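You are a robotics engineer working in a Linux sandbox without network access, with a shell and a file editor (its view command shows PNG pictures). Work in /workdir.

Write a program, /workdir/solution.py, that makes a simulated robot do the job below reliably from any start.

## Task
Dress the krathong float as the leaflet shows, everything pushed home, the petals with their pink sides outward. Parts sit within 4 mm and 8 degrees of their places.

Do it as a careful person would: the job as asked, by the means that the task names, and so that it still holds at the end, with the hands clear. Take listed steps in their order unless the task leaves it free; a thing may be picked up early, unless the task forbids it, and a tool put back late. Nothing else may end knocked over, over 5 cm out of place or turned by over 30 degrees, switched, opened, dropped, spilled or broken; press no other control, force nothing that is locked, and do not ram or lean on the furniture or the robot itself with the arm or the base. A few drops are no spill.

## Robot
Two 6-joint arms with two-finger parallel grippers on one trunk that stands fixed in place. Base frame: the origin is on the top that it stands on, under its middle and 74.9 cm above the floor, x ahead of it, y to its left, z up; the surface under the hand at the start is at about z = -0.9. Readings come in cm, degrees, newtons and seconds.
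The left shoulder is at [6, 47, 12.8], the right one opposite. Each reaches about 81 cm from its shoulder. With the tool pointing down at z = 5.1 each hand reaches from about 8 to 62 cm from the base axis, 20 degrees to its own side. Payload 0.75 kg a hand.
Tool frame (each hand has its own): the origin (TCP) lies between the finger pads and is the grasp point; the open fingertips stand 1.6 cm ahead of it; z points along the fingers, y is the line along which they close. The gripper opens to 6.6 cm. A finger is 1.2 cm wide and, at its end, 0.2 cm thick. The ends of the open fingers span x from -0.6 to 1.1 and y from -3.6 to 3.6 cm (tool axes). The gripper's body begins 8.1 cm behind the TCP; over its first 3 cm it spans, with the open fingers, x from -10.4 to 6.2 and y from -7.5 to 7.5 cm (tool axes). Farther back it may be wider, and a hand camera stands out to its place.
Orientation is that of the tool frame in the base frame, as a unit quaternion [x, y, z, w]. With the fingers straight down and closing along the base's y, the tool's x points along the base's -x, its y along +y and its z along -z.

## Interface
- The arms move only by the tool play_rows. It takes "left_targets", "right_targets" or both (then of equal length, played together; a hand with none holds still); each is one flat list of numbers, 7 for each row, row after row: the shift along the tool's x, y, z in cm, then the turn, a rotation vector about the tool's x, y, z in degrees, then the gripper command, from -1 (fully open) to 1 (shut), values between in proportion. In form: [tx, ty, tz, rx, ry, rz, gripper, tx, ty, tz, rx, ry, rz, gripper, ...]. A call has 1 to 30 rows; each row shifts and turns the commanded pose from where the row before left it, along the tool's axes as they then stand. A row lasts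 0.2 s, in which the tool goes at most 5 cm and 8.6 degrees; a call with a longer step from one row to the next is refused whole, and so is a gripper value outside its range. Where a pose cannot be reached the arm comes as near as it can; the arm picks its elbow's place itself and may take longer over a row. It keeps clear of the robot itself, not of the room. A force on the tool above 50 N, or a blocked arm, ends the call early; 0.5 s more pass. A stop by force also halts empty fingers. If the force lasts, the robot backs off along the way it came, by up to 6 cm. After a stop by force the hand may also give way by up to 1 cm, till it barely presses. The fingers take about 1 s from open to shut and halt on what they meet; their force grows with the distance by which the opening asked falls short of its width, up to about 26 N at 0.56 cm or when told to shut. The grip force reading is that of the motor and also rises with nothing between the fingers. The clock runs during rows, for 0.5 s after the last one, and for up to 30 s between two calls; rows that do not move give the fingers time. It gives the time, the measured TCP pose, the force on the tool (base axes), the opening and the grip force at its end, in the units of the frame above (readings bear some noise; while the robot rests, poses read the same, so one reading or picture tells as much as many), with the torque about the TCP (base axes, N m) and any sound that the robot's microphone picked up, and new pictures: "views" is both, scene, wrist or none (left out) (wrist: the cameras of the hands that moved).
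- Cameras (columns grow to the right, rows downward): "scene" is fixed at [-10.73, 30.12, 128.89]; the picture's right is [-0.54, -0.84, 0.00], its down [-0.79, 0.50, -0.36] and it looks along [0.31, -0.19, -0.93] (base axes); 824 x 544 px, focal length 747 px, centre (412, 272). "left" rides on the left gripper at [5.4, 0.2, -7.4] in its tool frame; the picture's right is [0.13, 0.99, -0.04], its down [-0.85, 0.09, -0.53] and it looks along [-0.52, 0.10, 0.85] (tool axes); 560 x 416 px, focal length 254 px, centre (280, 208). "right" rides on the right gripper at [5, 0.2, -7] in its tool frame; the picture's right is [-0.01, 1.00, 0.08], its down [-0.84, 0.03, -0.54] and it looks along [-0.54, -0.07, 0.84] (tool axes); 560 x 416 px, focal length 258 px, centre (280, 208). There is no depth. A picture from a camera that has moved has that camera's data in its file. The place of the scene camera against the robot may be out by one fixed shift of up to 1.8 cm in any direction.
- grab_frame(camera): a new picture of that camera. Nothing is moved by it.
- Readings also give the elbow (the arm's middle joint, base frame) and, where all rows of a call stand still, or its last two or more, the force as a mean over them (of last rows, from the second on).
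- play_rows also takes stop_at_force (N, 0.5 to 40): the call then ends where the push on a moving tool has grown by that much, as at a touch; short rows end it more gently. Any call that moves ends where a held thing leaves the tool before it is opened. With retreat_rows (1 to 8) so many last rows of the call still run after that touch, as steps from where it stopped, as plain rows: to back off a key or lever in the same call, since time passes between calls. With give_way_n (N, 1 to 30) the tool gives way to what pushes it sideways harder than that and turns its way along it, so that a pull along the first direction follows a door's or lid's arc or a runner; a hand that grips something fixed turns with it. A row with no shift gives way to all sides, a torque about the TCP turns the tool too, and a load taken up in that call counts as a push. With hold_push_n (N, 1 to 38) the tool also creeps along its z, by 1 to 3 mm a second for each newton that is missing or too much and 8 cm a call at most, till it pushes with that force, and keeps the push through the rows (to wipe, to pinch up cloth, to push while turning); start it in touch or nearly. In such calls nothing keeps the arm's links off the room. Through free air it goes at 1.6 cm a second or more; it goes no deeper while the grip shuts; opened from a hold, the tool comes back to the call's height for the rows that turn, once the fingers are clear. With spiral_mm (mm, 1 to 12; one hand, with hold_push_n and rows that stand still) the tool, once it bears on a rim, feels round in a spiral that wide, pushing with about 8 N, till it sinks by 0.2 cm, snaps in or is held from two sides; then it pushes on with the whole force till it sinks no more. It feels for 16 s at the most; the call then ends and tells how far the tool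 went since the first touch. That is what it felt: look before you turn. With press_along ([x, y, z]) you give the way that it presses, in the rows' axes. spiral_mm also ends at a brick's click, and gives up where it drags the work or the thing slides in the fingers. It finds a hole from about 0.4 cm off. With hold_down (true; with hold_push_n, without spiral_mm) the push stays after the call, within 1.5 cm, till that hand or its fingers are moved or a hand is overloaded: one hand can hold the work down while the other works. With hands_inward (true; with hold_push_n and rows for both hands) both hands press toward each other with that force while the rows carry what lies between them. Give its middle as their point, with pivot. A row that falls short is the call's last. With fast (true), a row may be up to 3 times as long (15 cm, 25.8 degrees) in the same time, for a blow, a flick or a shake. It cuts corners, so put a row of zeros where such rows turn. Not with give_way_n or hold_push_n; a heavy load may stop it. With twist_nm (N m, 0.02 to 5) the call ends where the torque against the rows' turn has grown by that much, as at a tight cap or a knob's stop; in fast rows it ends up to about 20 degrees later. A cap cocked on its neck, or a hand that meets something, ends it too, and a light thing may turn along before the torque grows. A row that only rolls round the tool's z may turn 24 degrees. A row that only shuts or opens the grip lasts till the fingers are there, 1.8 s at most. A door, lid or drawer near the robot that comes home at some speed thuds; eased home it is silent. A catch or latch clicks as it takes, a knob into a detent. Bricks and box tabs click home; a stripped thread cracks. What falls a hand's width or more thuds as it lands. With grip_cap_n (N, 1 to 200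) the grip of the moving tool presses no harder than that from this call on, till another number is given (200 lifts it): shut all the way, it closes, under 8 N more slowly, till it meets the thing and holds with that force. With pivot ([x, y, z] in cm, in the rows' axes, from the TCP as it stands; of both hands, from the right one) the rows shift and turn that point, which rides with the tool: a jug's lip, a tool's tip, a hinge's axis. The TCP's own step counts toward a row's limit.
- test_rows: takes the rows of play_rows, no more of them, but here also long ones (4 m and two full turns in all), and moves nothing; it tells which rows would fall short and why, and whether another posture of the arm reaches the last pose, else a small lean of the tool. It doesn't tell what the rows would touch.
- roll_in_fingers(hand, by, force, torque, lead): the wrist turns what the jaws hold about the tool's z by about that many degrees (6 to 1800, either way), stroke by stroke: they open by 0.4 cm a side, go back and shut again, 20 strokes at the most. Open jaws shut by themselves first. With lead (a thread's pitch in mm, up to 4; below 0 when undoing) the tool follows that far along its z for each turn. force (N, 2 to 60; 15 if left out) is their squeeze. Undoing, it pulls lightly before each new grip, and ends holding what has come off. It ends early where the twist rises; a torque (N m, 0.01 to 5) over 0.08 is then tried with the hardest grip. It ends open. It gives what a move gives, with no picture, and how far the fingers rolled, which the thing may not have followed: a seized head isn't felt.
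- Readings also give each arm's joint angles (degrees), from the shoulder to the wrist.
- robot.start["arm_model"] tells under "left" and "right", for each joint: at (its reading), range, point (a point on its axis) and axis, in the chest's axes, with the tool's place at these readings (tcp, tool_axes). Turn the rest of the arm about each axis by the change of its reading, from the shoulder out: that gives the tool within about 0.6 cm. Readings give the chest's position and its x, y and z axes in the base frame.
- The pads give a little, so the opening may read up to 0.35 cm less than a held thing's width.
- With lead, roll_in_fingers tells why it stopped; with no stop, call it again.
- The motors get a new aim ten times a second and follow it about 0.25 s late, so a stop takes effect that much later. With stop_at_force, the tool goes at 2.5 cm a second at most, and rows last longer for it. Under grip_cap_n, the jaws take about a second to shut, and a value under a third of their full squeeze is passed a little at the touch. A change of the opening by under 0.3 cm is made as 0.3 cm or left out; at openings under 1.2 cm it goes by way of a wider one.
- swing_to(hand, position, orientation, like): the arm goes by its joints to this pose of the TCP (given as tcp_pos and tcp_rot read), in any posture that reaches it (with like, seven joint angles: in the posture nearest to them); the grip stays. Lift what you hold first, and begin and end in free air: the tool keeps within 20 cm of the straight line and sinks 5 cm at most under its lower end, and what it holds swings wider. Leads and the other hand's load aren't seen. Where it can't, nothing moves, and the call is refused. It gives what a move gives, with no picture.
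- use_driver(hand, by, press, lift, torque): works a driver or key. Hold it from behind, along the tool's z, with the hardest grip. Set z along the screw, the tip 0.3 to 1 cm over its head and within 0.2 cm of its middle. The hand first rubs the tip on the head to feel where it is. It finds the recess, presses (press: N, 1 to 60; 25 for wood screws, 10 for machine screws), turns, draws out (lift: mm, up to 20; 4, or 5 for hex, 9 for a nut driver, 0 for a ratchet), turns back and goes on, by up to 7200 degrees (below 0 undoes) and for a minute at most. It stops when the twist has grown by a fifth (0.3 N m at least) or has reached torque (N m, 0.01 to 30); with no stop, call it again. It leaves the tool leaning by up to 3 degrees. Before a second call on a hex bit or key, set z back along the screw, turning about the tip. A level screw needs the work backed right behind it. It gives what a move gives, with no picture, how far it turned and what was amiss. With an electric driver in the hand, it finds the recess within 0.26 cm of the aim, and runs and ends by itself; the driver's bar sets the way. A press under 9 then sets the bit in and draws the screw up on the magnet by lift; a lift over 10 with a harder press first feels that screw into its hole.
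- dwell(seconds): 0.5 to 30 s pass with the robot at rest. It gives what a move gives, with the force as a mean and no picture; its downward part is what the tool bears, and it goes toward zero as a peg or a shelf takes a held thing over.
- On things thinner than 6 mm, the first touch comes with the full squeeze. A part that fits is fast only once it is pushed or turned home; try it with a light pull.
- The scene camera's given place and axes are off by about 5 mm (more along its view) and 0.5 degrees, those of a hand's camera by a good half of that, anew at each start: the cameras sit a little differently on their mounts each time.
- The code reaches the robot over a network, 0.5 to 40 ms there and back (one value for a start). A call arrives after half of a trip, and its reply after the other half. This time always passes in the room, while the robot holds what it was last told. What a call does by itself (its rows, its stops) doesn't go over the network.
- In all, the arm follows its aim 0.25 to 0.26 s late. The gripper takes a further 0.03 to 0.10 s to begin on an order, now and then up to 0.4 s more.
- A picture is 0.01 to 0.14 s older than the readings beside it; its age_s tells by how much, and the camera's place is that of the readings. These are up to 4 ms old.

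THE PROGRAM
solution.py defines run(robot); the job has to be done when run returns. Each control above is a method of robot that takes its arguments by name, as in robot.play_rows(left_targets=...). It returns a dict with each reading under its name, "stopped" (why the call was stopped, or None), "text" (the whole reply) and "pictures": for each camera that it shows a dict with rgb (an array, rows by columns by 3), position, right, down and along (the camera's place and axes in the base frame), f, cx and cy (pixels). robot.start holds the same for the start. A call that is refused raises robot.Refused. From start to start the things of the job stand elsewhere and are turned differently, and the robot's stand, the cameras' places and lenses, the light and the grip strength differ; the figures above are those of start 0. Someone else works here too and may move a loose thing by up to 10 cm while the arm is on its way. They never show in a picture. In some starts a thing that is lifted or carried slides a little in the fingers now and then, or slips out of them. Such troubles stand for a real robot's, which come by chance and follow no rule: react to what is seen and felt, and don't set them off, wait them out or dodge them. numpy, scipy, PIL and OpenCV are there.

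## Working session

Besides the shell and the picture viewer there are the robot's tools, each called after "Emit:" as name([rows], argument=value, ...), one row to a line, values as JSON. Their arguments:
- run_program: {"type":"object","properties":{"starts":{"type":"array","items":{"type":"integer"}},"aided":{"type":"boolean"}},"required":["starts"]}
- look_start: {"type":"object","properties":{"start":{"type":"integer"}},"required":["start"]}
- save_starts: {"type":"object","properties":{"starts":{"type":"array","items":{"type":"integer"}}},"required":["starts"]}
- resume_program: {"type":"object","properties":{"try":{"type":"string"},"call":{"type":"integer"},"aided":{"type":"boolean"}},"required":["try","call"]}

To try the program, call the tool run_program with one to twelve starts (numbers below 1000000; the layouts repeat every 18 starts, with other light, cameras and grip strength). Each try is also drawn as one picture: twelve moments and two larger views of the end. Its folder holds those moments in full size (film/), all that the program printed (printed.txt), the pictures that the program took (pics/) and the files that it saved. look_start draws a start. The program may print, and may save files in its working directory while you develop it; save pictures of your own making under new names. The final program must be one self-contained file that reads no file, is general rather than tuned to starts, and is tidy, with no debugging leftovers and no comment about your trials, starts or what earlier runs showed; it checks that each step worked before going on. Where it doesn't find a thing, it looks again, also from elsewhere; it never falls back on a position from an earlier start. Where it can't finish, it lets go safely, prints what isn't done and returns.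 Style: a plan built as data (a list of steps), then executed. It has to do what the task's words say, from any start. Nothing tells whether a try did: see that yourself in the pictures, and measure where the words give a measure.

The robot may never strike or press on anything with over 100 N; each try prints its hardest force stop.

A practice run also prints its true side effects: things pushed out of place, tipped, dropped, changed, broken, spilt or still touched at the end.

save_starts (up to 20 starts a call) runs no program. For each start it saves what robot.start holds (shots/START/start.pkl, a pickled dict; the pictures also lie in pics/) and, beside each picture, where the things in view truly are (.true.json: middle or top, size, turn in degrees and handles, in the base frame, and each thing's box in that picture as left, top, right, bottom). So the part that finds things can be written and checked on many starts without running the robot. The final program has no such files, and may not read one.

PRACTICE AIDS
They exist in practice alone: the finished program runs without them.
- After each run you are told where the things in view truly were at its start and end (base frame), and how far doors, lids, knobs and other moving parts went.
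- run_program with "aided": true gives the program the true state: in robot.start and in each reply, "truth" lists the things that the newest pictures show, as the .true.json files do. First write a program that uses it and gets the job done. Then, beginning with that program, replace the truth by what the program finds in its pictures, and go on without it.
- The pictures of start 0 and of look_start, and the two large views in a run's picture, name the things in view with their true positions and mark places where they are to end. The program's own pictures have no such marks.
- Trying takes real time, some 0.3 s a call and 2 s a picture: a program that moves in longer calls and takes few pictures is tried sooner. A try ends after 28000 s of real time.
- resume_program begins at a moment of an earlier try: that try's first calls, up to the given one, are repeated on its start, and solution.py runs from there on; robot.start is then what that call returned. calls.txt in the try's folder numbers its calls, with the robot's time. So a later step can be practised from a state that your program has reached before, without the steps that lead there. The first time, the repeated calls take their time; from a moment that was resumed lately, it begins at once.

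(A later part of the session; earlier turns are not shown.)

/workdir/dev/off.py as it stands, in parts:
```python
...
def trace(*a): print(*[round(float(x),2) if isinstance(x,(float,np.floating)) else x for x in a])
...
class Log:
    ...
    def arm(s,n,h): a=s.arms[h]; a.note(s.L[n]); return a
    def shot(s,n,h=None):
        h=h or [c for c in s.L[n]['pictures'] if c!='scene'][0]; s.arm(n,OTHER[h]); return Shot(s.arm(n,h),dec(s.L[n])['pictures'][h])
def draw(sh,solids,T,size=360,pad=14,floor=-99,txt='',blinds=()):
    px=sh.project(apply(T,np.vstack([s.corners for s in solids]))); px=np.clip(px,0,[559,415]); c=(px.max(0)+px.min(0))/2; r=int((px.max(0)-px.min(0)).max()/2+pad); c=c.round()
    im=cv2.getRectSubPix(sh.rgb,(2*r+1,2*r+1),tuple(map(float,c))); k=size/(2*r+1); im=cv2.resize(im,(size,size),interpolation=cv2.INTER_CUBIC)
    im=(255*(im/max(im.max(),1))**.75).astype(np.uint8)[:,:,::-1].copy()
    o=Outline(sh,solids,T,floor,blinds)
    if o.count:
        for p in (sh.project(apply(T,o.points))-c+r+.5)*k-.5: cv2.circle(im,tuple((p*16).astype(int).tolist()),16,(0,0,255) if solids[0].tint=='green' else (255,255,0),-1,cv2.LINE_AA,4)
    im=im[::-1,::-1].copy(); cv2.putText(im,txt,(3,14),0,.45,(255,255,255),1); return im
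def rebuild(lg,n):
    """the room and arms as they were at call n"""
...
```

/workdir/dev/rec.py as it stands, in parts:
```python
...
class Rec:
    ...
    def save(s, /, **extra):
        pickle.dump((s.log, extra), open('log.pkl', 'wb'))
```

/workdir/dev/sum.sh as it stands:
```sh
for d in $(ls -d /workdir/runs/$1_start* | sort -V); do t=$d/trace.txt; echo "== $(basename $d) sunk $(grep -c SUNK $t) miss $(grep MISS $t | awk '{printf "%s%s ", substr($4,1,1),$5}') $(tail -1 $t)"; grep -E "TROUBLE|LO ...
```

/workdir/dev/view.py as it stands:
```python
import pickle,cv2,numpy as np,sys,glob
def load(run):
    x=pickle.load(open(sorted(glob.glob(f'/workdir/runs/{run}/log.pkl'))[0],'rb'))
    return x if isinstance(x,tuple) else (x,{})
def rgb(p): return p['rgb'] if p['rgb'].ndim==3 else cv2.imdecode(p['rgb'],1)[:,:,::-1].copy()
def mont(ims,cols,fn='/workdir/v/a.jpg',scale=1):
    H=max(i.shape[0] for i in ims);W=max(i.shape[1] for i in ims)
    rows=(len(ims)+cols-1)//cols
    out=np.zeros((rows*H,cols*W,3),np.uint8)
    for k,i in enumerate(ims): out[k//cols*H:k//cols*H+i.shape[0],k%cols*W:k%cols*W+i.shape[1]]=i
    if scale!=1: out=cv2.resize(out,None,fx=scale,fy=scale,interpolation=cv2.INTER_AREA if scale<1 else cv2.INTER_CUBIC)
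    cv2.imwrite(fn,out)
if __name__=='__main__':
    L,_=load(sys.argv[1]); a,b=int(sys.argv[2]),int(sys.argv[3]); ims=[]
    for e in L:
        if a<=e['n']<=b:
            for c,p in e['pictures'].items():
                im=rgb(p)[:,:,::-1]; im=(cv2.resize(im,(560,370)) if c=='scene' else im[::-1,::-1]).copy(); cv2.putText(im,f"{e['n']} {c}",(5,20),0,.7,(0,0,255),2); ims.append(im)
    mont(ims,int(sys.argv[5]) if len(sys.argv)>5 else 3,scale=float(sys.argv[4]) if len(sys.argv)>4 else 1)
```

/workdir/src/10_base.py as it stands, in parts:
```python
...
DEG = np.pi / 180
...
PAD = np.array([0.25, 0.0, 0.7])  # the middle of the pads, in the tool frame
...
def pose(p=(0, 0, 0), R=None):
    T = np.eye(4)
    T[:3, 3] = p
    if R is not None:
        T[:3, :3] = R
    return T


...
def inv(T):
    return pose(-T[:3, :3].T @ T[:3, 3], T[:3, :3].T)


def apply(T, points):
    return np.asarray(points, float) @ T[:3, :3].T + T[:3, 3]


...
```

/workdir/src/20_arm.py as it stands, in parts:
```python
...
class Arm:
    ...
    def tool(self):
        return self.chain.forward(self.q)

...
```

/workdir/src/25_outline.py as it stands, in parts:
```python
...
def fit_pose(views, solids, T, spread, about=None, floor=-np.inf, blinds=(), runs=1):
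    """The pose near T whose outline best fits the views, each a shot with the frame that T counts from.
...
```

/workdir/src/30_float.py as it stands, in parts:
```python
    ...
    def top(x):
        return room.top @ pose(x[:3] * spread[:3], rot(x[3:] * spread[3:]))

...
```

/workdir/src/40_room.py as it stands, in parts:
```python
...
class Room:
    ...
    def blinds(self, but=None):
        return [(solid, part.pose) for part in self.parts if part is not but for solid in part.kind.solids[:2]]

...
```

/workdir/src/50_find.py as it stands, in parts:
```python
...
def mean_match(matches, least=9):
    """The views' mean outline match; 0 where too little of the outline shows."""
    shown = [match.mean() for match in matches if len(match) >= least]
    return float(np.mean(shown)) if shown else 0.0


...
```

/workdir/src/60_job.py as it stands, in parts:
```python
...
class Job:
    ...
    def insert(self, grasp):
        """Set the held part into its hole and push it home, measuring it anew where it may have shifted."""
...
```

View /workdir/v/a.jpg

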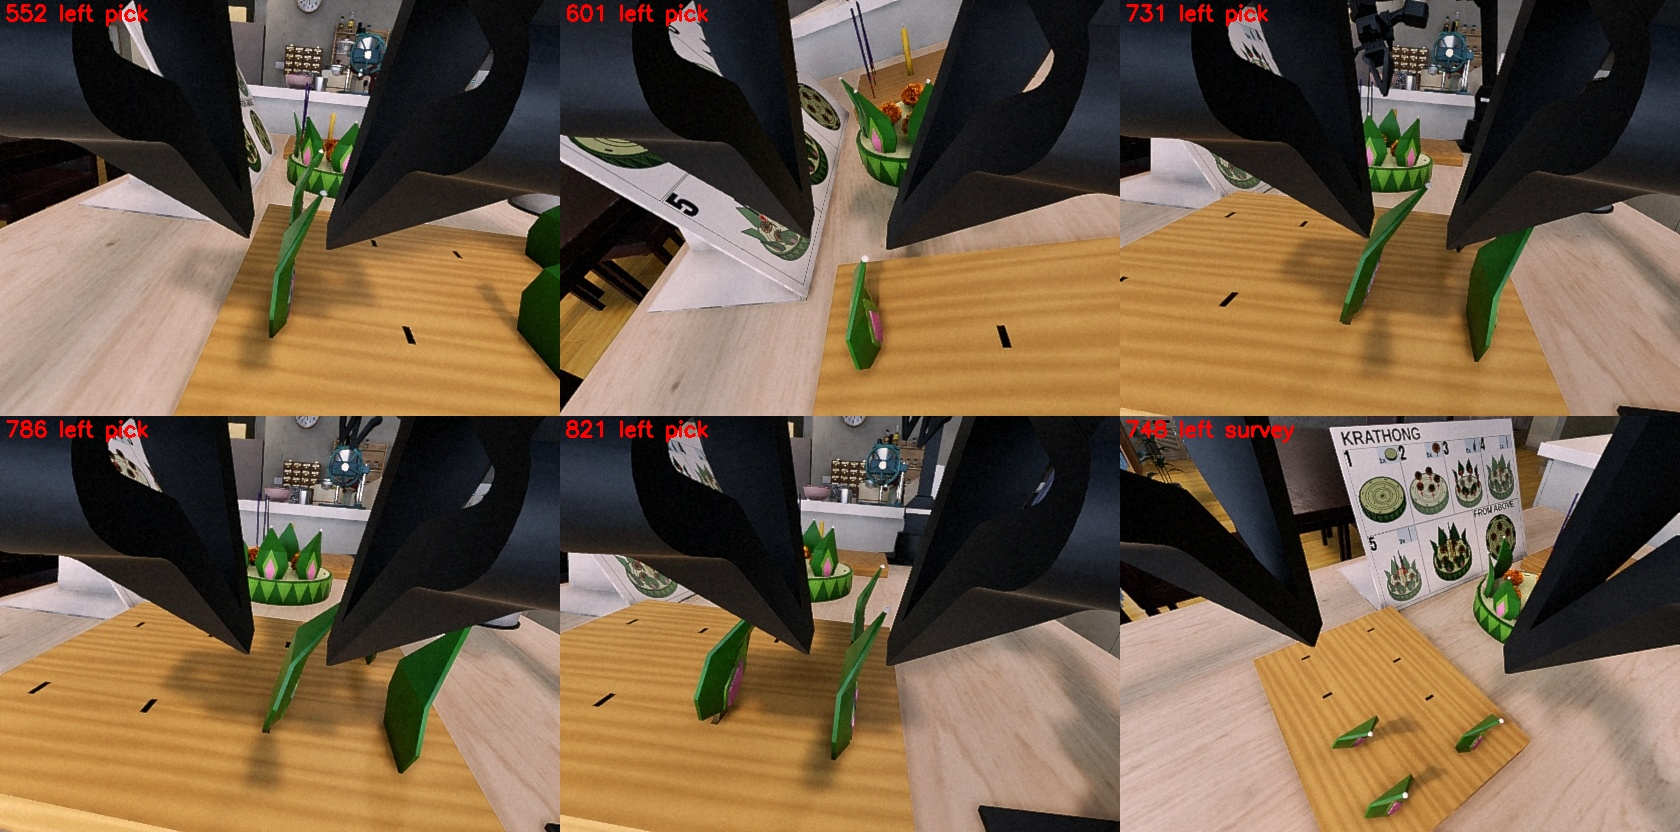

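```bash
cd /workdir && sed -n 478,545p runs/017_start365/trace.txt | cut -c1-170; ls runs/017_start365; cat runs/017_start365/printed.txt | tail -5; python - <<'EOF'
import sys; sys.path.insert(0,'/workdir/dev')
from view import *
L,_=load('017_start365')
for e in L[596:735]:
    kw=e['kw']; h='left' if 'left_targets' in kw else 'right'
    if h=='left' and (e['n']<632 or e['n']>662): print(e['n'],round(e['time']),h,len(kw.get(h+'_targets',[]))//7,e['left_tcp_pos'],e['left_contact_force'],[l for l in e['text'].split('\n') if 'hardest' in l or 'sound' in l or 'hear' in l])
EOF
```

```text
601 913 part petal None [ 0.38 -0.14 -0.01] [-0.26  0.05 -4.9 ] [0.5  0.21]
603 916 creep -0.41 [-0.15  0.2   0.28] [-3.3  2.7  1.2] 2.66
604 917 creep -0.28 [-0.14  0.04 -0.13] [-5.4  2.6  2.5] 2.66
605 918 creep 0 [-0.14 -0.02 -0.22] [-7.2  4.4  0.9] 2.66
606 919 grip 0.82
607 920 creep 0.65 [-0.1   0.03  0.03] [-6.1  4.  -3.5] 0.82
608 921 creep 0.65 [-0.27  0.09  0.16] [-0.4  0.5 -6.6] 0.81
609 922 creep 0.65 [-0.27  0.11  0.34] [-3.   0.5 -7.3] 0.79
610 922 creep 0.65 [-0.28  0.03  0.59] [-4.3  1.9 -9.7] 0.79
611 923 creep 0.65 [-0.22  0.01  0.87] [ 0.7 -0.9 -9.4] 0.79
612 924 creep 0.65 [-0.11  0.08  1.31] [ -0.6  -0.4 -11.5] 0.79
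613 924 creep 0.65 [0.01 0.07 1.65] [ -2.   -0.5 -13.8] 0.79
614 925 creep 0.65 [-0.07  0.14  2.39] [ -1.4  -0.7 -13.8] 0.79
615 926 creep 0.65 [0.07 0.07 3.05] [ -0.9  -0.8 -11.2] 0.79
615 926 STEP gauge
620 938 gauge petal [ 2.29 -0.98  7.17] [0.23 1.01 0.17] [-9.27  0.72  3.95] [0.53 0.71] 0.79 2.5
620 938 STEP insert
625 949 hover [0.06 0.05 0.01] [0.45 0.7 ] 0.79
625 949 register [14  4 15  0  8 16] [ 0.02  0.35  0.   -0.04 -0.03 -0.06] 0.21
625 949 shift [0. 0.]
626 950 creep -0.5 [0.01 0.09 1.81] [ 2.4 -2.2  4.9] 0.79
627 951 creep -0.49 [ 0.01 -0.09  1.41] [ 1.2 -1.9  4.4] 0.79
628 952 creep -0.53 [-0.05  0.02  0.82] [ 0.7 -3.5  4.3] 0.79
629 952 creep -0.47 [-0.05 -0.02  0.38] [ 0.6 -1.1  4.5] 0.79
630 953 creep -0.35 [-0.03 -0.07  0.09] [ 0.  -0.3  3.1] 0.79
631 954 creep -0.35 [ 0.01 -0.07 -0.14] [ 1.4 -1.7  3.7] 0.79
632 954 creep -0.35 [ 0.04 -0.07 -0.57] [ 1.1 -2.6  3.7] 0.79
633 955 creep -0.35 [-0.01 -0.02 -1.06] [-0.9  0.8  2.2] 0.79
634 956 entered [ 0.43  0.76 -0.44] [  9.52   0.47 190.  ]
634 956 MISS petal 4 0 1.07
635 957 creep 0.65 [-0.13  0.24  0.03] [-5.3  6.3 -4.8] 0.79
636 958 creep 0.65 [-0.12  0.22  0.6 ] [-5.2  7.6 -2.7] 0.79
637 958 creep 0.65 [0.02 0.09 1.07] [-4.5  7.4 -3.6] 0.79
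638 959 creep 0.65 [-0.09  0.06  1.16] [-2.4  3.2 -3.6] 0.79
639 960 creep 0.65 [-0.05  0.04  1.44] [-2.7  3.4 -4.6] 0.79
640 961 creep 0.65 [-0.12  0.11  1.73] [ 0.6 -2.5 -4.6] 0.79
641 961 creep 0.65 [0.08 0.08 2.14] [-0.6  0.3 -6.7] 0.79
646 972 gauge petal [ 2.31 -0.89  7.15] [-0.01  0.06 -0.02] [-0.35 -0.53 -0.42] [0.51 0.72] 0.79 1
651 983 hover [0.03 0.02 0.02] [0.41 0.72] 0.79
651 983 register [ 4 14 15  0  8 16] [-0.49  0.47 -0.05 -0.03 -0.03 -0.08] 0.24
651 983 shift [0. 0.]
652 984 creep -0.54 [0.04 0.03 1.93] [ 1.1 -2.4  4.5] 0.79
653 985 creep -0.53 [0.04 0.02 1.32] [ 1.6 -2.1  4.7] 0.79
654 986 creep -0.48 [0.03 0.07 0.84] [ 2.2 -2.2  5.2] 0.79
655 987 creep -0.49 [0.05 0.03 0.35] [ 1.1 -2.8  3.9] 0.79
656 987 creep -0.35 [ 0.04  0.01 -0.06] [ 0.9 -1.6  3.3] 0.79
657 988 creep -0.35 [-0.01  0.09 -0.37] [ 1.4 -2.2  3.7] 0.79
658 989 creep -0.35 [ 0.07 -0.01 -0.74] [ 2.3 -1.4  4.6] 0.79
659 990 entered [ 0.04  0.13 -0.25] [  2.73   0.48 178.  ]
660 990 creep -0.35 [-0.02 -0.04 -1.09] [ 2.2 -1.4  3.2] 0.79
661 991 creep -0.35 [-0.05  0.02 -1.44] [ 1.8 -1.8  2.9] 0.79
662 992 creep -0.35 [-0.02 -0.02 -1.8 ] [ 1.4 -1.9  4.3] 0.79
663 993 creep -0.35 [-0.01 -0.04 -1.88] [ 2.1 -0.2 11.7] 0.79
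663 993 SUNK petal 4 1 1.88
664 993 creep 0.61 [-0.03  0.02 -0.  ] [-2.3  5.1  3.7] 0.79
664 993 STEP release
667 998 register [14 15  0  8 16] [-0.04 -0.04  0.1  -0.01 -0.    0.03] 0.16
667 998 part petal 4 [0.   0.02 0.28] [ 1.29  0.71 -0.36] [0.41 0.31]
667 998 STEP pick
671 1011 register [ 0 14 15] [-0.11  0.    0.17  0.01  0.    0.03] 0.15
671 1011 part petal 5 [-0.03 -0.01  0.04] [0.34 0.27 0.59] [0.5  0.21]
673 1014 creep -0.49 [0.26 0.31 1.04] [0.2 1.7 4. ] 2.04
674 1015 creep -0.52 [0.01 0.06 0.4 ] [0.4 2.3 4.1] 2.04
675 1015 creep -0.4 [-0.04 -0.03  0.05] [0.8 1.4 3.5] 2.04
676 1017 grip 0.79
677 1018 creep 0.65 [ 0.   -0.06 -0.  ] [-1.2 -3.   0. ] 0.79
678 1018 creep 0.65 [-0.13 -0.31  0.04] [-0.5 -3.3 -3.6] 0.79
679 1019 creep 0.65 [-0.14 -0.32  0.53] [-0.6 -4.1 -4.9] 0.79
calls.txt
film
film.png
log.pkl
pics
printed.txt
solution.py
trace.txt
The krathong is dressed.
596 906 left 9 [26.99, 1.13, 12.35] [5.6, -10.0, -2.3] []
597 906 left 2 [26.92, 1.23, 12.31] [5.9, -9.8, -1.4] []
598 908 left 3 [26.92, 1.32, 12.25] [3.7, -6.5, -2.9] []
599 909 left 2 [26.78, 1.55, 14.91] [-0.9, 0.4, -6.1] []
600 913 left 15 [40.79, 24.73, 14.88] [9.0, -5.8, -1.7] []
601 914 left 2 [40.72, 24.84, 14.74] [8.2, -3.9, 0.1] []
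602 916 left 9 [42.09, 23.4, 8.77] [0.0, 1.3, 3.0] []
603 917 left 1 [42.14, 23.31, 8.24] [-3.3, 2.7, 1.2] []
604 917 left 1 [42.17, 23.15, 7.83] [-5.4, 2.6, 2.5] []
605 918 left 1 [42.17, 23.09, 7.75] [-7.2, 4.4, 0.9] []
606 920 left 3 [42.21, 23.06, 7.76] [-5.3, 4.3, 1.8] []
607 921 left 1 [42.14, 23.06, 7.79] [-6.1, 4.0, -3.5] []
608 921 left 1 [42.03, 23.07, 7.93] [-0.4, 0.5, -6.6] []
609 922 left 1 [42.07, 23.07, 8.11] [-3.0, 0.5, -7.3] []
610 923 left 1 [42.1, 22.99, 8.37] [-4.3, 1.9, -9.7] []
611 924 left 1 [42.13, 22.98, 8.65] [0.7, -0.9, -9.4] []
612 924 left 1 [42.2, 23.03, 9.08] [-0.6, -0.4, -11.5] []
613 925 left 1 [42.27, 23.04, 9.42] [-2.0, -0.5, -13.8] []
614 926 left 1 [42.18, 23.11, 10.15] [-1.4, -0.7, -13.8] []
615 927 left 1 [42.32, 23.04, 10.81] [-0.9, -0.8, -11.2] []
616 928 left 6 [42.08, 23.05, 19.77] [-0.1, 0.1, -13.6] []
617 934 left 26 [19.85, -4.09, 23.99] [-2.0, 12.1, -7.3] []
618 937 left 9 [20.57, -4.05, 10.74] [0.0, -2.8, 4.5] []
619 938 left 2 [20.57, -4.05, 10.72] [-0.1, -2.8, 4.8] []
621 942 left 11 [20.44, -3.91, 25.09] [-1.4, 8.6, -6.9] []
622 947 left 21 [29.42, 2.35, 19.61] [-2.3, 3.0, 0.4] []
623 948 left 2 [29.17, 2.7, 16.18] [0.9, -1.9, 4.2] []
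624 949 left 2 [29.23, 2.6, 13.95] [1.5, -2.0, 3.4] []
625 950 left 2 [29.24, 2.59, 13.93] [1.1, -1.2, 4.9] []
626 950 left 1 [29.18, 2.67, 13.39] [2.4, -2.2, 4.9] []
627 951 left 1 [29.21, 2.51, 12.99] [1.2, -1.9, 4.4] []
628 952 left 1 [29.15, 2.6, 12.4] [0.7, -3.5, 4.3] []
629 953 left 1 [29.17, 2.56, 11.97] [0.6, -1.1, 4.5] []
630 953 left 1 [29.19, 2.5, 11.68] [0.0, -0.3, 3.1] []
631 954 left 1 [29.23, 2.51, 11.45] [1.4, -1.7, 3.7] []
663 993 left 1 [29.2, 2.5, 9.69] [2.1, -0.2, 11.7] []
664 994 left 1 [29.19, 2.51, 9.69] [-2.3, 5.1, 3.7] []
665 995 left 3 [29.08, 2.7, 9.49] [-6.6, 9.0, -2.5] []
666 997 left 9 [29.83, 4.61, 15.76] [-0.9, 0.3, -7.0] []
667 998 left 2 [29.85, 4.66, 15.84] [-0.9, 0.9, -5.5] []
669 1006 left 25 [21.61, 26.42, 28.5] [4.8, -4.4, 5.2] []
688 1032 left 19 [15.72, 10.23, 16.68] [1.5, 0.2, 5.1] []
689 1034 left 3 [15.69, 10.15, 16.62] [2.6, -1.1, 2.8] []
691 1036 left 2 [15.69, 10.15, 16.62] [0.7, -1.4, 4.2] []
727 1077 left 3 [15.55, 10.14, 16.59] [-1.0, 0.8, 0.3] []
728 1084 left 30 [29.53, 31.88, 14.17] [0.8, -1.6, -5.8] []
729 1087 left 13 [29.52, 38.55, 17.41] [1.1, -0.5, -5.5] []
730 1088 left 4 [29.49, 38.38, 12.2] [0.9, 2.1, 4.4] []
731 1089 left 2 [29.44, 38.36, 12.07] [1.4, 1.0, 4.2] []
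```

```bash
cd /workdir && cat > dev/s3.py <<'EOF'
import sys,glob,re,numpy as np
np.set_printoptions(suppress=True,precision=1,linewidth=200)
def arrs(l): return [np.array(a.split(),float) for a in re.findall(r'\[([-\d. e]+)\]',l)]
rows=[]
for run in sys.argv[1:]:
  for f in sorted(glob.glob(f'/workdir/runs/{run}_start*/trace.txt')):
    step=None; fz=None; src=None
    for l in open(f):
        w=l.split()
        if len(w)<3: continue
        if w[2]=='STEP': step=w[3]
        if step=='pick' and w[2]=='part': src=w[4]; pre=[]
        if step=='pick' and w[2]=='grip': fz=[]
        elif step=='pick' and w[2]=='creep' and fz is not None and w[3]=='0.65': fz.append(arrs(l)[1][2])
        elif w[2]=='gauge' and fz:
            a=arrs(l); rows.append((f.split('/')[3][:3]+'/'+f.split('start')[1][:3],w[0],w[3],src,np.linalg.norm(a[0]),a[2],np.array(fz))); fz=None
for k in ('marigold','petal','candle','incense'):
  for hi in (0,1):
    r=[x for x in rows if x[2]==k and (k!='petal' and hi==0 or k=='petal' and (x[4]>6.5)==hi)]
    if not r: continue
    mn=np.array([x[6].min() for x in r]); last=np.array([x[6][-1] for x in r]); rx=np.array([abs(x[5][0]) for x in r])
    print(k,hi,len(r),'min',np.percentile(mn,[0,2,10,50,90]),'last',np.percentile(last,[0,2,10,50,90]),'|rx|',np.percentile(rx,[50,90,100]))
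    for x in r:
        if x[6].min()<-9.3: print('   ',x[0],x[1],x[3],x[5],x[6])
EOF
python dev/s3.py 015 016 017
```

```text
marigold 0 165 min [-9.6 -9.3 -8.8 -8.1 -7.2] last [-8.8 -8.2 -7.7 -6.9 -5.9] |rx| [1.2 2.9 5.3]
    017/365 124 None [-2.5  1.1  0.3] [-5.  -9.6 -7.2 -8.  -6.9 -6.5]
petal 0 144 min [-12.  -10.1  -8.7  -7.   -5.8] last [-8.1 -7.7 -7.  -5.9 -5. ] |rx| [0.6 1.7 5.8]
    015/5/t 688 None [ 0.9  0.2 -0.7] [ -6.2 -10.   -6.3  -6.8  -7.   -7.3]
    016/184 864 None [ 0.8 -0.1 -0.7] [-7.6 -7.9 -9.4 -7.  -7.3 -7.2]
    016/194 603 None [-1.3 -0.   0. ] [-12.  -11.3  -7.5  -7.7  -6.8  -7.1]
    017/365 517 None [0.6 0.8 0.5] [ -1.1  -6.8 -10.1  -6.1  -5.9  -6.2  -5.7]
    017/374 376 None [-0.1  1.3 -0.9] [ -0.3 -10.6  -7.7  -6.6  -7.5  -5.4  -5.9]
    017/374 650 None [ 0.3  0.3 -1.1] [-10.4  -6.7  -6.2  -7.7  -6.3  -6.5]
petal 1 183 min [-13.9 -10.5  -8.2  -6.9  -5.6] last [-11.2  -7.6  -7.1  -5.9  -4.8] |rx| [ 6.  10.2 16.1]
    016/180 801 None [ 5.1  0.9 -2.1] [ -3.3  -7.3  -9.1 -11.3  -6.6  -5.9]
    016/184 781 None [-7.3 -1.4  5.8] [ -2.8  -6.8 -10.1  -7.   -7.2  -7.3]
    016/184 906 None [-4.6  0.5  2.4] [-2.  -9.7 -7.9 -7.7 -7.5 -6. ]
    016/187 826 None [ 8.2  2.2 -2.9] [ -8.8 -10.3 -13.9  -6.3  -6.9  -7.8]
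    016/193 849 None [ 7.1  1.5 -2.2] [ -4.1 -10.6 -10.8 -12.5  -7.5  -6.8]
    016/197 646 None [-9.  -1.7  3.2] [-1.5 -6.1 -8.7 -9.7 -6.7 -7.7 -7.8]
    017/365 620 None [-9.3  0.7  4. ] [ -3.5  -6.6  -7.3  -9.7  -9.4 -11.5 -13.8 -13.8 -11.2]
    017/365 985 None [-7.  -1.5  4.2] [-3.2 -9.4 -7.5 -7.3 -7.6 -7.1]
candle 0 30 min [-8.2 -8.  -7.7 -7.  -6.4] last [-7.7 -7.5 -7.  -6.3 -5.6] |rx| [0.5 1.3 1.6]
incense 0 90 min [-8.9 -7.8 -7.2 -6.2 -5.5] last [-7.5 -6.9 -6.5 -5.8 -4.3] |rx| [0.2 0.6 1.2]
```

```bash
cd /workdir && cat > dev/s4.py <<'EOF'
exec(open('/workdir/dev/off.py').read())
rows=[]
for run in sys.argv[1:]:
  for d in sorted(glob.glob(f'/workdir/runs/{run}_start*')):
    L,_=load(d.split('/')[-1]); prev=None; pre=None
    for e in L:
        st=e.get('state')
        if not st: continue
        for h,(k,H) in st['holds'].items():
            if k=='petal':
                if st['step']=='gauge' and prev=='pick': pre=H
                if st['step']=='insert' and pre is not None:
                    def desc(H):
                        T=inv(H); y=T[:3,1]*np.sign(T[0,1]); p=apply(T,PAD)/st['s']; s=np.sign(T[0,1])
                        return [np.arcsin(-y[2])/DEG,np.arctan2(y[1],y[0])/DEG*s,p[0],p[1]*s,p[2],np.arcsin(T[1,2]*-s)/DEG]
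                    rows.append(desc(pre)+desc(H)+[e[h+'_grip_width']/st['s']]); pre=None
        prev=st['step']
R=np.array(rows); np.save('/workdir/v/s4.npy',R)
for hi in (0,1):
  r=R[(R[:,4]>6)==hi]
  for lo,up in [(-20,4),(4,12),(12,20),(20,30),(30,40),(40,60)]:
    x=r[(np.abs(r[:,5])>=lo)&(np.abs(r[:,5])<up)]
    if len(x): print(hi,lo,up,len(x),'pre',x[:,:6].mean(0),'post',x[:,6:].mean(0),'sd',x[:,6:].std(0))
r=R[R[:,4]>6]
for lo in np.arange(6.5,7.8,0.15):
    x=r[(r[:,10]>=lo)&(r[:,10]<lo+.15)]
    if len(x): print(round(lo,2),len(x),np.percentile(x[:,6],[10,50,90]),np.percentile(x[:,7],[10,50,90]),x[:,12].mean())
EOF
python dev/s4.py 016 017
```

```text
0 30 40 94 pre [ 0.16  0.01  0.05 -0.03  4.59 34.69] post [ 0.31  0.03 -0.01 -0.06  4.43 35.26  0.78] sd [0.82 0.91 0.04 0.25 0.14 1.01 0.01]
0 40 60 2 pre [ 0.66  0.23  0.04  0.    4.65 44.24] post [-2.05  0.77 -0.12 -0.71  4.42 43.83  0.78] sd [1.93 3.07 0.02 0.45 0.04 0.32 0.  ]
1 -20 4 3 pre [20.09  0.43  0.32  0.    7.19 -0.2 ] post [18.4  -2.57  0.3   0.08  7.33 -0.16  0.79] sd [1.41 1.65 0.05 0.19 0.21 0.57 0.07]
1 4 12 24 pre [20.05  0.26  0.33  0.01  7.2   3.9 ] post [15.51 -0.97  0.24  0.03  7.11  4.04  0.81] sd [3.4  0.87 0.07 0.09 0.09 7.84 0.03]
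1 12 20 81 pre [20.07  0.07  0.32 -0.01  7.19 16.02] post [13.4  -1.4   0.21  0.02  7.09 15.79  0.82] sd [4.11 0.97 0.1  0.1  0.12 1.52 0.04]
1 20 30 15 pre [19.9   0.08  0.33 -0.03  7.19 24.84] post [13.71 -1.26  0.21 -0.11  7.11 24.08  0.81] sd [4.8  1.1  0.11 0.07 0.19 1.48 0.05]
1 30 40 15 pre [19.97  0.04  0.33 -0.01  7.2  35.01] post [ 9.89 -0.25  0.17 -0.1   7.08 34.8   0.82] sd [3.52 0.83 0.07 0.14 0.1  0.88 0.01]
1 40 60 2 pre [20.18  0.23  0.33 -0.03  7.19 44.92] post [11.62 -0.86  0.15  0.07  7.03 46.65  0.83] sd [0.02 0.46 0.04 0.28 0.07 0.06 0.02]
6.8 13 [ 6.93  9.59 13.46] [-3.06 -1.12 -0.13] 0.8353061987049227
6.95 62 [ 8.51 12.48 17.19] [-2.27 -1.14 -0.25] 0.8289440395351065
7.1 54 [10.02 13.14 19.9 ] [-2.48 -1.02  0.17] 0.8103240517367011
7.25 7 [13.76 17.53 20.03] [-3.29 -1.15  0.31] 0.7764756706183061
7.4 3 [17.84 20.39 33.3 ] [-3.85 -3.55 -1.65] 0.7150885585878087
7.55 1 [17.04 17.04 17.04] [-0.7 -0.7 -0.7] 0.6574650215364974
```

```bash
cd /workdir && for s in 372 375; do echo == $s; grep -nE "gauge petal|hover|register|shift|entered|MISS|SUNK petal|peek" runs/017_start$s/trace.txt | awk -v s=$s '{print}' > /tmp/x; n=$(grep -n "MISS petal $([ $s = 372 ] && echo 3 || echo 5) 0" /tmp/x | head -1 | cut -d: -f1); sed -n "$((n-5)),$((n+24))p" /tmp/x | cut -c1-150; done; bash dev/sum.sh 017 0; bash dev/sum.sh 016 0
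```

```text
== 372
639:803 1346 register [ 0 14 16] [-1.46  0.8   0.11 -0.01 -0.01  0.06] 0.16
653:823 1378 gauge petal [2.21 1.47 7.09] [ 0.11 -0.58  0.  ] [ 5.81 -0.92 -5.64] [0.54 0.63] 0.78 2.5
655:828 1387 hover [-0.04 -0.04  0.  ] [0.51 0.63] 0.78
656:828 1387 register [ 3 14] [-1.63  0.58  0.23 -0.01 -0.01  0.23] 0.07
657:828 1387 shift [0. 0.]
673:847 1403 MISS petal 3 0 0.45
680:858 1416 gauge petal [1.96 1.31 7.21] [-0.23 -0.14  0.12] [ 1.41 -2.67 -0.27] [0.56 0.67] 0.78 1
681:862 1425 hover [-0.02 -0.03 -0.  ] [0.49 0.67] 0.78
682:862 1425 register [ 0  3 14] [-0.73  0.58  0.28 -0.   -0.03  0.19] 0.24
683:862 1425 shift [0. 0.]
692:871 1432 entered [ 0.24  0.07 -0.15] [  4.65   0.52 207.  ]
696:874 1434 MISS petal 3 1 0.73
703:885 1447 gauge petal [1.82 1.05 7.31] [-0.13 -0.25  0.1 ] [ 2.48 -1.68 -0.5 ] [0.5  0.66] 0.78 1
704:889 1455 hover [-0.07 -0.02  0.03] [0.49 0.65] 0.78
705:889 1455 register [15  0  3 14] [-1.21  3.17  0.07  0.    0.   -0.61] 0.23
706:889 1455 shift [0. 0.]
714:896 1460 MISS petal 3 2 0.45
721:907 1473 gauge petal [1.77 1.04 7.35] [-0.02 -0.    0.02] [ 0.04  0.01 -0.26] [0.49 0.65] 0.78 1
722:911 1482 hover [-0.04 -0.04 -0.  ] [0.51 0.66] 0.78
723:911 1482 register [16 15  0  3 14] [-1.6   2.16  0.17 -0.02 -0.01 -0.04] 0.26
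724:911 1482 shift [0.1 0. ]
733:919 1487 MISS petal 3 3 0.04
739:929 1500 gauge petal [1.87 1.02 7.35] [ 0.12 -0.    0.  ] [ 0.03  1.63 -0.17] [0.49 0.65] 0.78 1
740:933 1508 hover [-0.13 -0.01  0.03] [0.52 0.66] 0.78
741:933 1508 register [16 15  0  3 14] [-0.02  0.07  0.1  -0.01 -0.02  0.11] 0.22
742:933 1508 shift [-0.15  0.  ]
750:941 1514 entered [ 0.16 -0.    0.32] [  4.83   0.42 178.  ]
756:946 1518 SUNK petal 3 4 1.91
759:950 1524 register [16 15  0 14] [ 0.79  0.02  0.02  0.   -0.01 -0.55] 0.22
777:977 1574 hover [-0.01  0.01  0.01] [0.57 0.72] 1.05
== 375
727:852 1329 register [14  0 16 15] [ 0.03 -0.08  0.04  0.01 -0.01 -0.04] 0.08
742:877 1375 gauge petal [ 2.38 -0.2   4.41] [-0.31 -0.27  0.27] [ 2.55  0.45 -0.38] [0.55 0.71] 0.74 1
744:881 1383 hover [0.09 0.04 0.03] [0.44 0.69] 0.74
745:881 1383 register [ 5  0 14 16] [-0.34  0.16  0.12 -0.03  0.01 -0.24] 0.23
746:881 1383 shift [0. 0.]
755:889 1389 MISS petal 5 0 0.07
766:904 1404 gauge petal [ 2.46 -0.19  4.42] [ 0.04 -0.02 -0.01] [ 0.44 -0.07  0.06] [0.54 0.67] 0.74 1
767:908 1412 hover [0.02 0.14 0.05] [0.42 0.68] 0.72
768:908 1412 register [ 5  0 14 16] [-2.95  2.94 -0.02 -0.02 -0.03 -1.61] 0.28
769:908 1412 shift [0. 0.]
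778:916 1418 MISS petal 5 1 0.08
788:929 1429 hover [-0.01  0.04  0.02] [0.42 0.68] 0.72
789:929 1429 register [ 5  0 14 16] [-0.08  2.96  0.25 -0.03 -0.04 -1.63] 0.22
790:929 1429 shift [0. 0.]
799:937 1435 MISS petal 5 2 0.11
810:951 1447 hover [0.07 0.11 0.02] [0.5  0.67] 0.72
811:951 1447 register [ 5  0 14 16] [ 0.16  0.12  0.13 -0.04  0.02 -0.1 ] 0.25
812:951 1447 shift [0.1 0. ]
821:959 1453 MISS petal 5 3 0.14
832:974 1468 gauge petal [ 2.48 -0.    4.42] [-0.03  0.04 -0.05] [0.5  0.05 1.15] [0.47 0.68] 0.72 1
833:978 1477 hover [-0.01 -0.01  0.01] [0.48 0.67] 0.72
834:978 1477 register [ 5  0 14 16] [ 0.06 -0.12  0.19 -0.03  0.02 -0.01] 0.25
835:978 1477 shift [-0.15  0.  ]
848:993 1490 entered [ 0.08 -0.5   0.2 ] [  1.01   0.57 166.  ]
853:997 1493 SUNK petal 5 4 1.9
859:1004 1501 register [ 4 15  0 14 16] [ 1.42  0.82  0.07 -0.01 -0.01 -0.36] 0.17
878:1029 1540 gauge petal [2.56 0.09 4.32] [-0.04  0.11  0.16] [-1.1   1.24 -0.41] [0.53 0.57] 0.74 1
880:1034 1549 hover [0.02 0.01 0.01] [0.49 0.57] 0.74
881:1034 1549 register [16  3 14] [ 0.75  0.68 -0.12 -0.   -0.   -0.13] 0.05
882:1034 1549 shift [-0.15  0.  ]
== 017_start361 sunk 19 miss p5 p6 p6 p8 c0  1231 1760 END 3025.89 70.57
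== 017_start362 sunk 19 miss  1077 1598 END 2758.28 66.37
== 017_start363 sunk 20 miss m9 p7 p3 c0 i14 i15  1313 1860 END 3103.12 78.06
== 017_start365 sunk 19 miss p4  1255 1971 END 3460.49 142.99
== 017_start366 sunk 19 miss i14  1177 1711 END 3130.37 75.39
== 017_start369 sunk 19 miss  1095 1607 END 2702.39 68.87
== 017_start370 sunk 18 miss  1051 1579 END 2871.69 81.24
== 017_start371 sunk 7 miss  481 797 END 1258.1 47.63
== 017_start372 sunk 18 miss p3 p3 p3 p3 i14  1186 1836 END 3090.56 92.11
== 017_start373 sunk 19 miss  1043 1560 END 3098.09 66.5
== 017_start374 sunk 19 miss i14  1190 1695 END 3415.36 72.39
== 017_start375 sunk 22 miss p2 p5 p5 p5 p5 c0 c0 c0 c0 c0  1434 2061 END 4157.59 86.14
== 016_start180 sunk 20 miss i15  1078 1580 END 2865.16 69.13
== 016_start181 sunk 19 miss i15 i15 i15  1088 1618 END 2562.43 72.3
== 016_start183 sunk 20 miss p4 p4 p4 p5 p5 p5 p4 p4 p4 p4 p4 p4 p5 p5 p5 p1 p1 p1 p1 p1 p1 p1 p1 p2 p3 i14 i14 i14  1715 2303 END 3966.62 98.25
== 016_start184 sunk 19 miss p7 p7 p6  1134 1685 END 2965.17 69.15
== 016_start187 sunk 19 miss p5 i15  1077 1588 END 2873.34 65.42
== 016_start188 sunk 19 miss p2 p5 i15  1055 1613 END 2690.56 64.76
== 016_start189 sunk 19 miss c0  1211 1844 END 3032.63 80.27
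== 016_start193 sunk 20 miss p3 i14 i14 i14 i14 i14 i14 i14 i14 i15 i15 i15 i15 i15 i15 i15 i15 i16 i16 i16 i16  1573 2269 END 4226.77 113.63
== 016_start194 sunk 19 miss i14  1060 1604 END 2925.01 68.89
== 016_start195 sunk 21 miss p4 p4 p4 i14 i14 i16  1383 2092 END 4009.37 107.41
== 016_start196 sunk 20 miss m10 p1  1111 1646 END 2804.28 70.47
== 016_start197 sunk 18 miss p8 i15 i15  1036 1551 END 2722.05 66.11
```

```bash
cd /workdir && grep -h -B1 MISS runs/017_start*/trace.txt | grep -A1 entered | grep -v '^--' | paste - - | cut -c1-150; cat dev/s2.py; python dev/s2.py 017
```

```text
581 925 entered [ 0.28  0.94 -0.5 ] [  7.38   0.38 161.  ]	581 925 MISS petal 6 1 0.77
1029 1509 entered [0.99 0.15 0.06] [  8.06   0.53 104.  ]	1029 1509 MISS candle 0 0 0.77
1043 1519 entered [ 1.3   0.2  -0.04] [ 8.54  0.52 93.  ]	1043 1519 MISS candle 0 0 1.03
634 956 entered [ 0.43  0.76 -0.44] [  9.52   0.47 190.  ]	634 956 MISS petal 4 0 1.07
1034 1503 entered [0.42 0.27 0.44] [  3.21   0.58 247.  ]	1034 1503 MISS incense 14 0 0.81
1148 1699 entered [ 0.96  0.31 -0.07] [  5.9    0.42 110.  ]	1148 1699 MISS candle 0 0 0.76
1172 1729 entered [ 0.97  0.31 -0.09] [  6.38   0.42 107.  ]	1172 1729 MISS candle 0 1 0.95
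1197 1758 entered [ 0.99  0.33 -0.05] [  6.8    0.43 106.  ]	1197 1758 MISS candle 0 2 0.99
1222 1788 entered [ 1.07  0.35 -0.09] [  7.43   0.42 109.  ]	1222 1788 MISS candle 0 3 0.67
1247 1817 entered [ 0.98  0.35 -0.06] [  6.23   0.43 106.  ]	1247 1817 MISS candle 0 4 1.02
import sys,glob,re,numpy as np,collections
np.set_printoptions(suppress=True, precision=2, linewidth=200)
num=lambda s:np.array(s.split(),float)
S=collections.defaultdict(list)
for d in sorted(glob.glob('/workdir/runs/%s_start*'%sys.argv[1])):
    first=False
    for l in open(d+'/trace.txt'):
        w=l.split(); B=re.findall(r'\[([^\]]*)\]',l)
        if len(w)<4: continue
        if w[2]=='STEP': step=w[3]
        if w[2]=='grip': first=True; gw=float(w[3])
        if w[2]=='gauge' and first: first=False; S['gauge',w[3]].append(np.r_[num(B[1]),num(B[2]),num(B[3]),gw])
        if w[2]=='part': S[step,w[3]].append(np.r_[num(B[0]),num(B[1]),num(B[2])[:1]])
        if w[2] in('hover','entered'): S[w[2],kind].append(np.r_[num(B[0]),num(B[1])])
        if w[2]=='gauge': kind=w[3]
        if w[2]=='SUNK': S['sunk',kind].append([float(w[6])])
for k in sorted(S): v=np.array(S[k]); print(k,len(v),'mean',v.mean(0),'sd',v.std(0),'min',v.min(0)[-3:],'max',v.max(0)[-3:])
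('entered', 'candle') 18 mean [  0.79   0.22   0.01   5.72   0.49 112.06] sd [0.25 0.13 0.07 1.76 0.05 9.43] min [ 1.81  0.42 93.  ] max [  8.54   0.58 135.  ]
('entered', 'incense') 34 mean [  0.04  -0.     0.02   1.55   0.56 215.62] sd [ 0.11  0.07  0.11  0.73  0.04 25.67] min [  0.57   0.49 158.  ] max [  3.21   0.64 254.  ]
('entered', 'marigold') 60 mean [-0.08 -0.07 -0.13  6.36  0.51 95.53] sd [ 0.17  0.19  0.1   3.03  0.04 10.35] min [ 0.76  0.38 77.  ] max [ 13.89   0.59 120.  ]
('entered', 'petal') 117 mean [  0.04   0.03  -0.01   2.77   0.49 187.56] sd [ 0.1   0.24  0.18  2.13  0.06 26.52] min [  0.25   0.29 124.  ] max [ 11.61   0.67 272.  ]
('gauge', 'candle') 11 mean [-0.12 -0.03 -0.03  0.32 -0.11  0.69  0.52  0.58  1.03] sd [0.07 0.04 0.1  0.55 0.71 1.27 0.05 0.06 0.03] min [0.45 0.5  0.99] max [0.61 0.72 1.08]
('gauge', 'incense') 33 mean [-0.   -0.01 -0.17  0.08  0.5   0.32  0.57  0.69  0.34] sd [0.13 0.04 0.13 0.37 0.74 1.13 0.06 0.05 0.02] min [0.47 0.59 0.31] max [0.69 0.78 0.37]
('gauge', 'marigold') 60 mean [-0.01 -0.   -0.12 -0.57  1.66  0.78  0.49  0.53  2.74] sd [0.12 0.08 0.11 2.09 1.67 1.74 0.04 0.05 0.11] min [0.4  0.38 2.49] max [0.57 0.62 2.94]
('gauge', 'petal') 114 mean [ 0.01  0.05 -0.03 -0.38  0.1   0.02  0.49  0.69  0.79] sd [0.17 0.59 0.18 5.29 1.3  2.81 0.06 0.05 0.05] min [0.37 0.54 0.71] max [0.6  0.81 0.92]
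('hover', 'candle') 18 mean [ 0.01  0.01 -0.02  0.52  0.57] sd [0.01 0.03 0.02 0.05 0.05] min [-0.07  0.45  0.5 ] max [0.02 0.6  0.72]
('hover', 'incense') 40 mean [ 0.02 -0.01  0.03  0.56  0.68] sd [0.03 0.01 0.08 0.04 0.05] min [-0.18  0.48  0.6 ] max [0.29 0.64 0.78]
('hover', 'marigold') 61 mean [-0.   -0.    0.    0.51  0.53] sd [0.02 0.01 0.03 0.04 0.05] min [-0.07  0.42  0.39] max [0.13 0.65 0.64]
('hover', 'petal') 130 mean [0.01 0.01 0.   0.48 0.69] sd [0.03 0.04 0.02 0.06 0.05] min [-0.05  0.36  0.54] max [0.05 0.62 0.8 ]
('pick', 'candle') 11 mean [-0.22  0.07  0.    0.12 -0.    0.    0.53] sd [0.16 0.11 0.01 0.18 0.11 0.   0.04] min [-0.21  0.    0.45] max [0.27 0.   0.59]
('pick', 'incense') 33 mean [-0.09 -0.04 -0.01  0.37 -0.32  0.    0.76] sd [0.15 0.12 0.02 1.39 0.98 0.   0.04] min [-1.93  0.    0.65] max [1.28 0.   0.82]
('pick', 'marigold') 60 mean [-0.1  -0.11  0.03  0.   -0.02  0.    0.48] sd [0.14 0.16 0.02 0.14 0.15 0.   0.05] min [-0.41 -0.    0.38] max [ 0.3  -0.    0.59]
('pick', 'petal') 117 mean [ 0.01 -0.02  0.02  0.06  0.36  0.62  0.54] sd [0.23 0.24 0.04 0.45 0.46 1.78 0.07] min [-1.07 -5.83  0.26] max [1.59 7.05 0.7 ]
('release', 'candle') 11 mean [ 0.    0.01  0.16  0.55 -0.43  0.    0.58] sd [0.02 0.02 0.13 0.42 0.4  0.   0.05] min [-1.17  0.    0.47] max [0.02 0.   0.63]
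('release', 'incense') 33 mean [-0.    0.    0.12 -0.02  0.22  0.    0.68] sd [0.02 0.03 0.14 1.22 0.99 0.   0.04] min [-1.51  0.    0.59] max [2.45 0.   0.74]
('release', 'marigold') 60 mean [ 0.   -0.    0.11  0.17 -0.02  0.    0.63] sd [0.02 0.02 0.06 1.03 0.99 0.   0.04] min [-2.55 -0.    0.52] max [ 2.16 -0.    0.71]
('release', 'petal') 114 mean [ 0.03  0.    0.2   0.09  0.3  -0.02  0.51] sd [0.04 0.03 0.21 2.19 0.46 1.53 0.06] min [-0.7  -6.55  0.37] max [1.61 5.14 0.66]
('sunk', 'candle') 11 mean [1.96] sd [0.03] min [1.92] max [2.01]
('sunk', 'incense') 33 mean [1.94] sd [0.09] min [1.71] max [2.3]
('sunk', 'marigold') 60 mean [1.92] sd [0.08] min [1.83] max [2.33]
('sunk', 'petal') 114 mean [1.86] sd [0.06] min [1.74] max [2.07]
```

```bash
cd /workdir && cat > dev/e1.py <<'EOF'
exec(open('/workdir/dev/off.py').read())
ims=[]
for d in sorted(glob.glob('/workdir/runs/017_start*')):
    lg=Log(d.split('/')[-1]); 
    for t,shots,tint,T,floor in lg.ex['kept']:
        if t=='entered' and tint=='yellow':
            n,h=shots[0]; room,arms=rebuild(lg,n); arm=lg.arms[h]; shot=lg.shot(n,h); out=[]
            for up in (0,1,2):
                hold,m=fit_pose([(shot,shot.tool)],arm.kind.solids,arm.hold,np.array([0.15, 0.1, 0.2, 0.08, 0.1, 0.04]),about=pose(PAD),floor=room.top[2,3]+up,blinds=room.blinds(),runs=2)
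                out.append(np.r_[(inv(arm.hold)@hold)[:3,3],mean_match(m)])
                if up==0: h0=hold
            print(d[-3:],n,*out)
            ims+=[draw(shot,arm.kind.solids,shot.tool@H,size=330,floor=room.top[2,3],txt=d[-3:],blinds=room.blinds()) for H in (arm.hold,h0)]
            break
mont(ims[:12],6)
EOF
python dev/e1.py
```

```text
361 1029 [1.07 0.16 0.05 0.54] [ 0.16 -0.03 -0.05  0.54] [-0.15 -0.07 -0.1   0.56]
362 905 [0.65 0.13 0.12 0.59] [0.45 0.11 0.06 0.59] [0.5  0.15 0.03 0.59]
363 1043 [0.62 0.17 0.02 0.51] [ 0.27  0.1  -0.02  0.51] [-0.02  0.04 -0.03  0.52]
365 1072 [0.74 0.31 0.02 0.52] [0.25 0.11 0.01 0.52] [ 0.13  0.08 -0.    0.52]
366 943 [0.47 0.17 0.07 0.46] [ 0.21  0.14 -0.09  0.44] [-0.08  0.1  -0.12  0.44]
369 902 [0.54 0.   0.03 0.48] [ 0.45 -0.    0.    0.49] [0.51 0.16 0.04 0.52]
370 897 [ 0.21 -0.04 -0.13  0.53] [ 0.01 -0.02 -0.15  0.54] [-0.11 -0.02 -0.11  0.53]
372 985 [ 0.65  0.3  -0.    0.51] [ 0.58  0.24 -0.08  0.51] [ 0.49  0.16 -0.09  0.49]
373 859 [0.77 0.2  0.19 0.49] [0.67 0.19 0.16 0.49] [0.38 0.15 0.08 0.5 ]
374 968 [0.6  0.41 0.17 0.57] [0.36 0.25 0.12 0.57] [0.09 0.07 0.07 0.58]
375 1148 [ 1.03  0.32 -0.12  0.43] [ 0.34  0.19 -0.05  0.41] [ 0.02  0.11 -0.17  0.42]
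```

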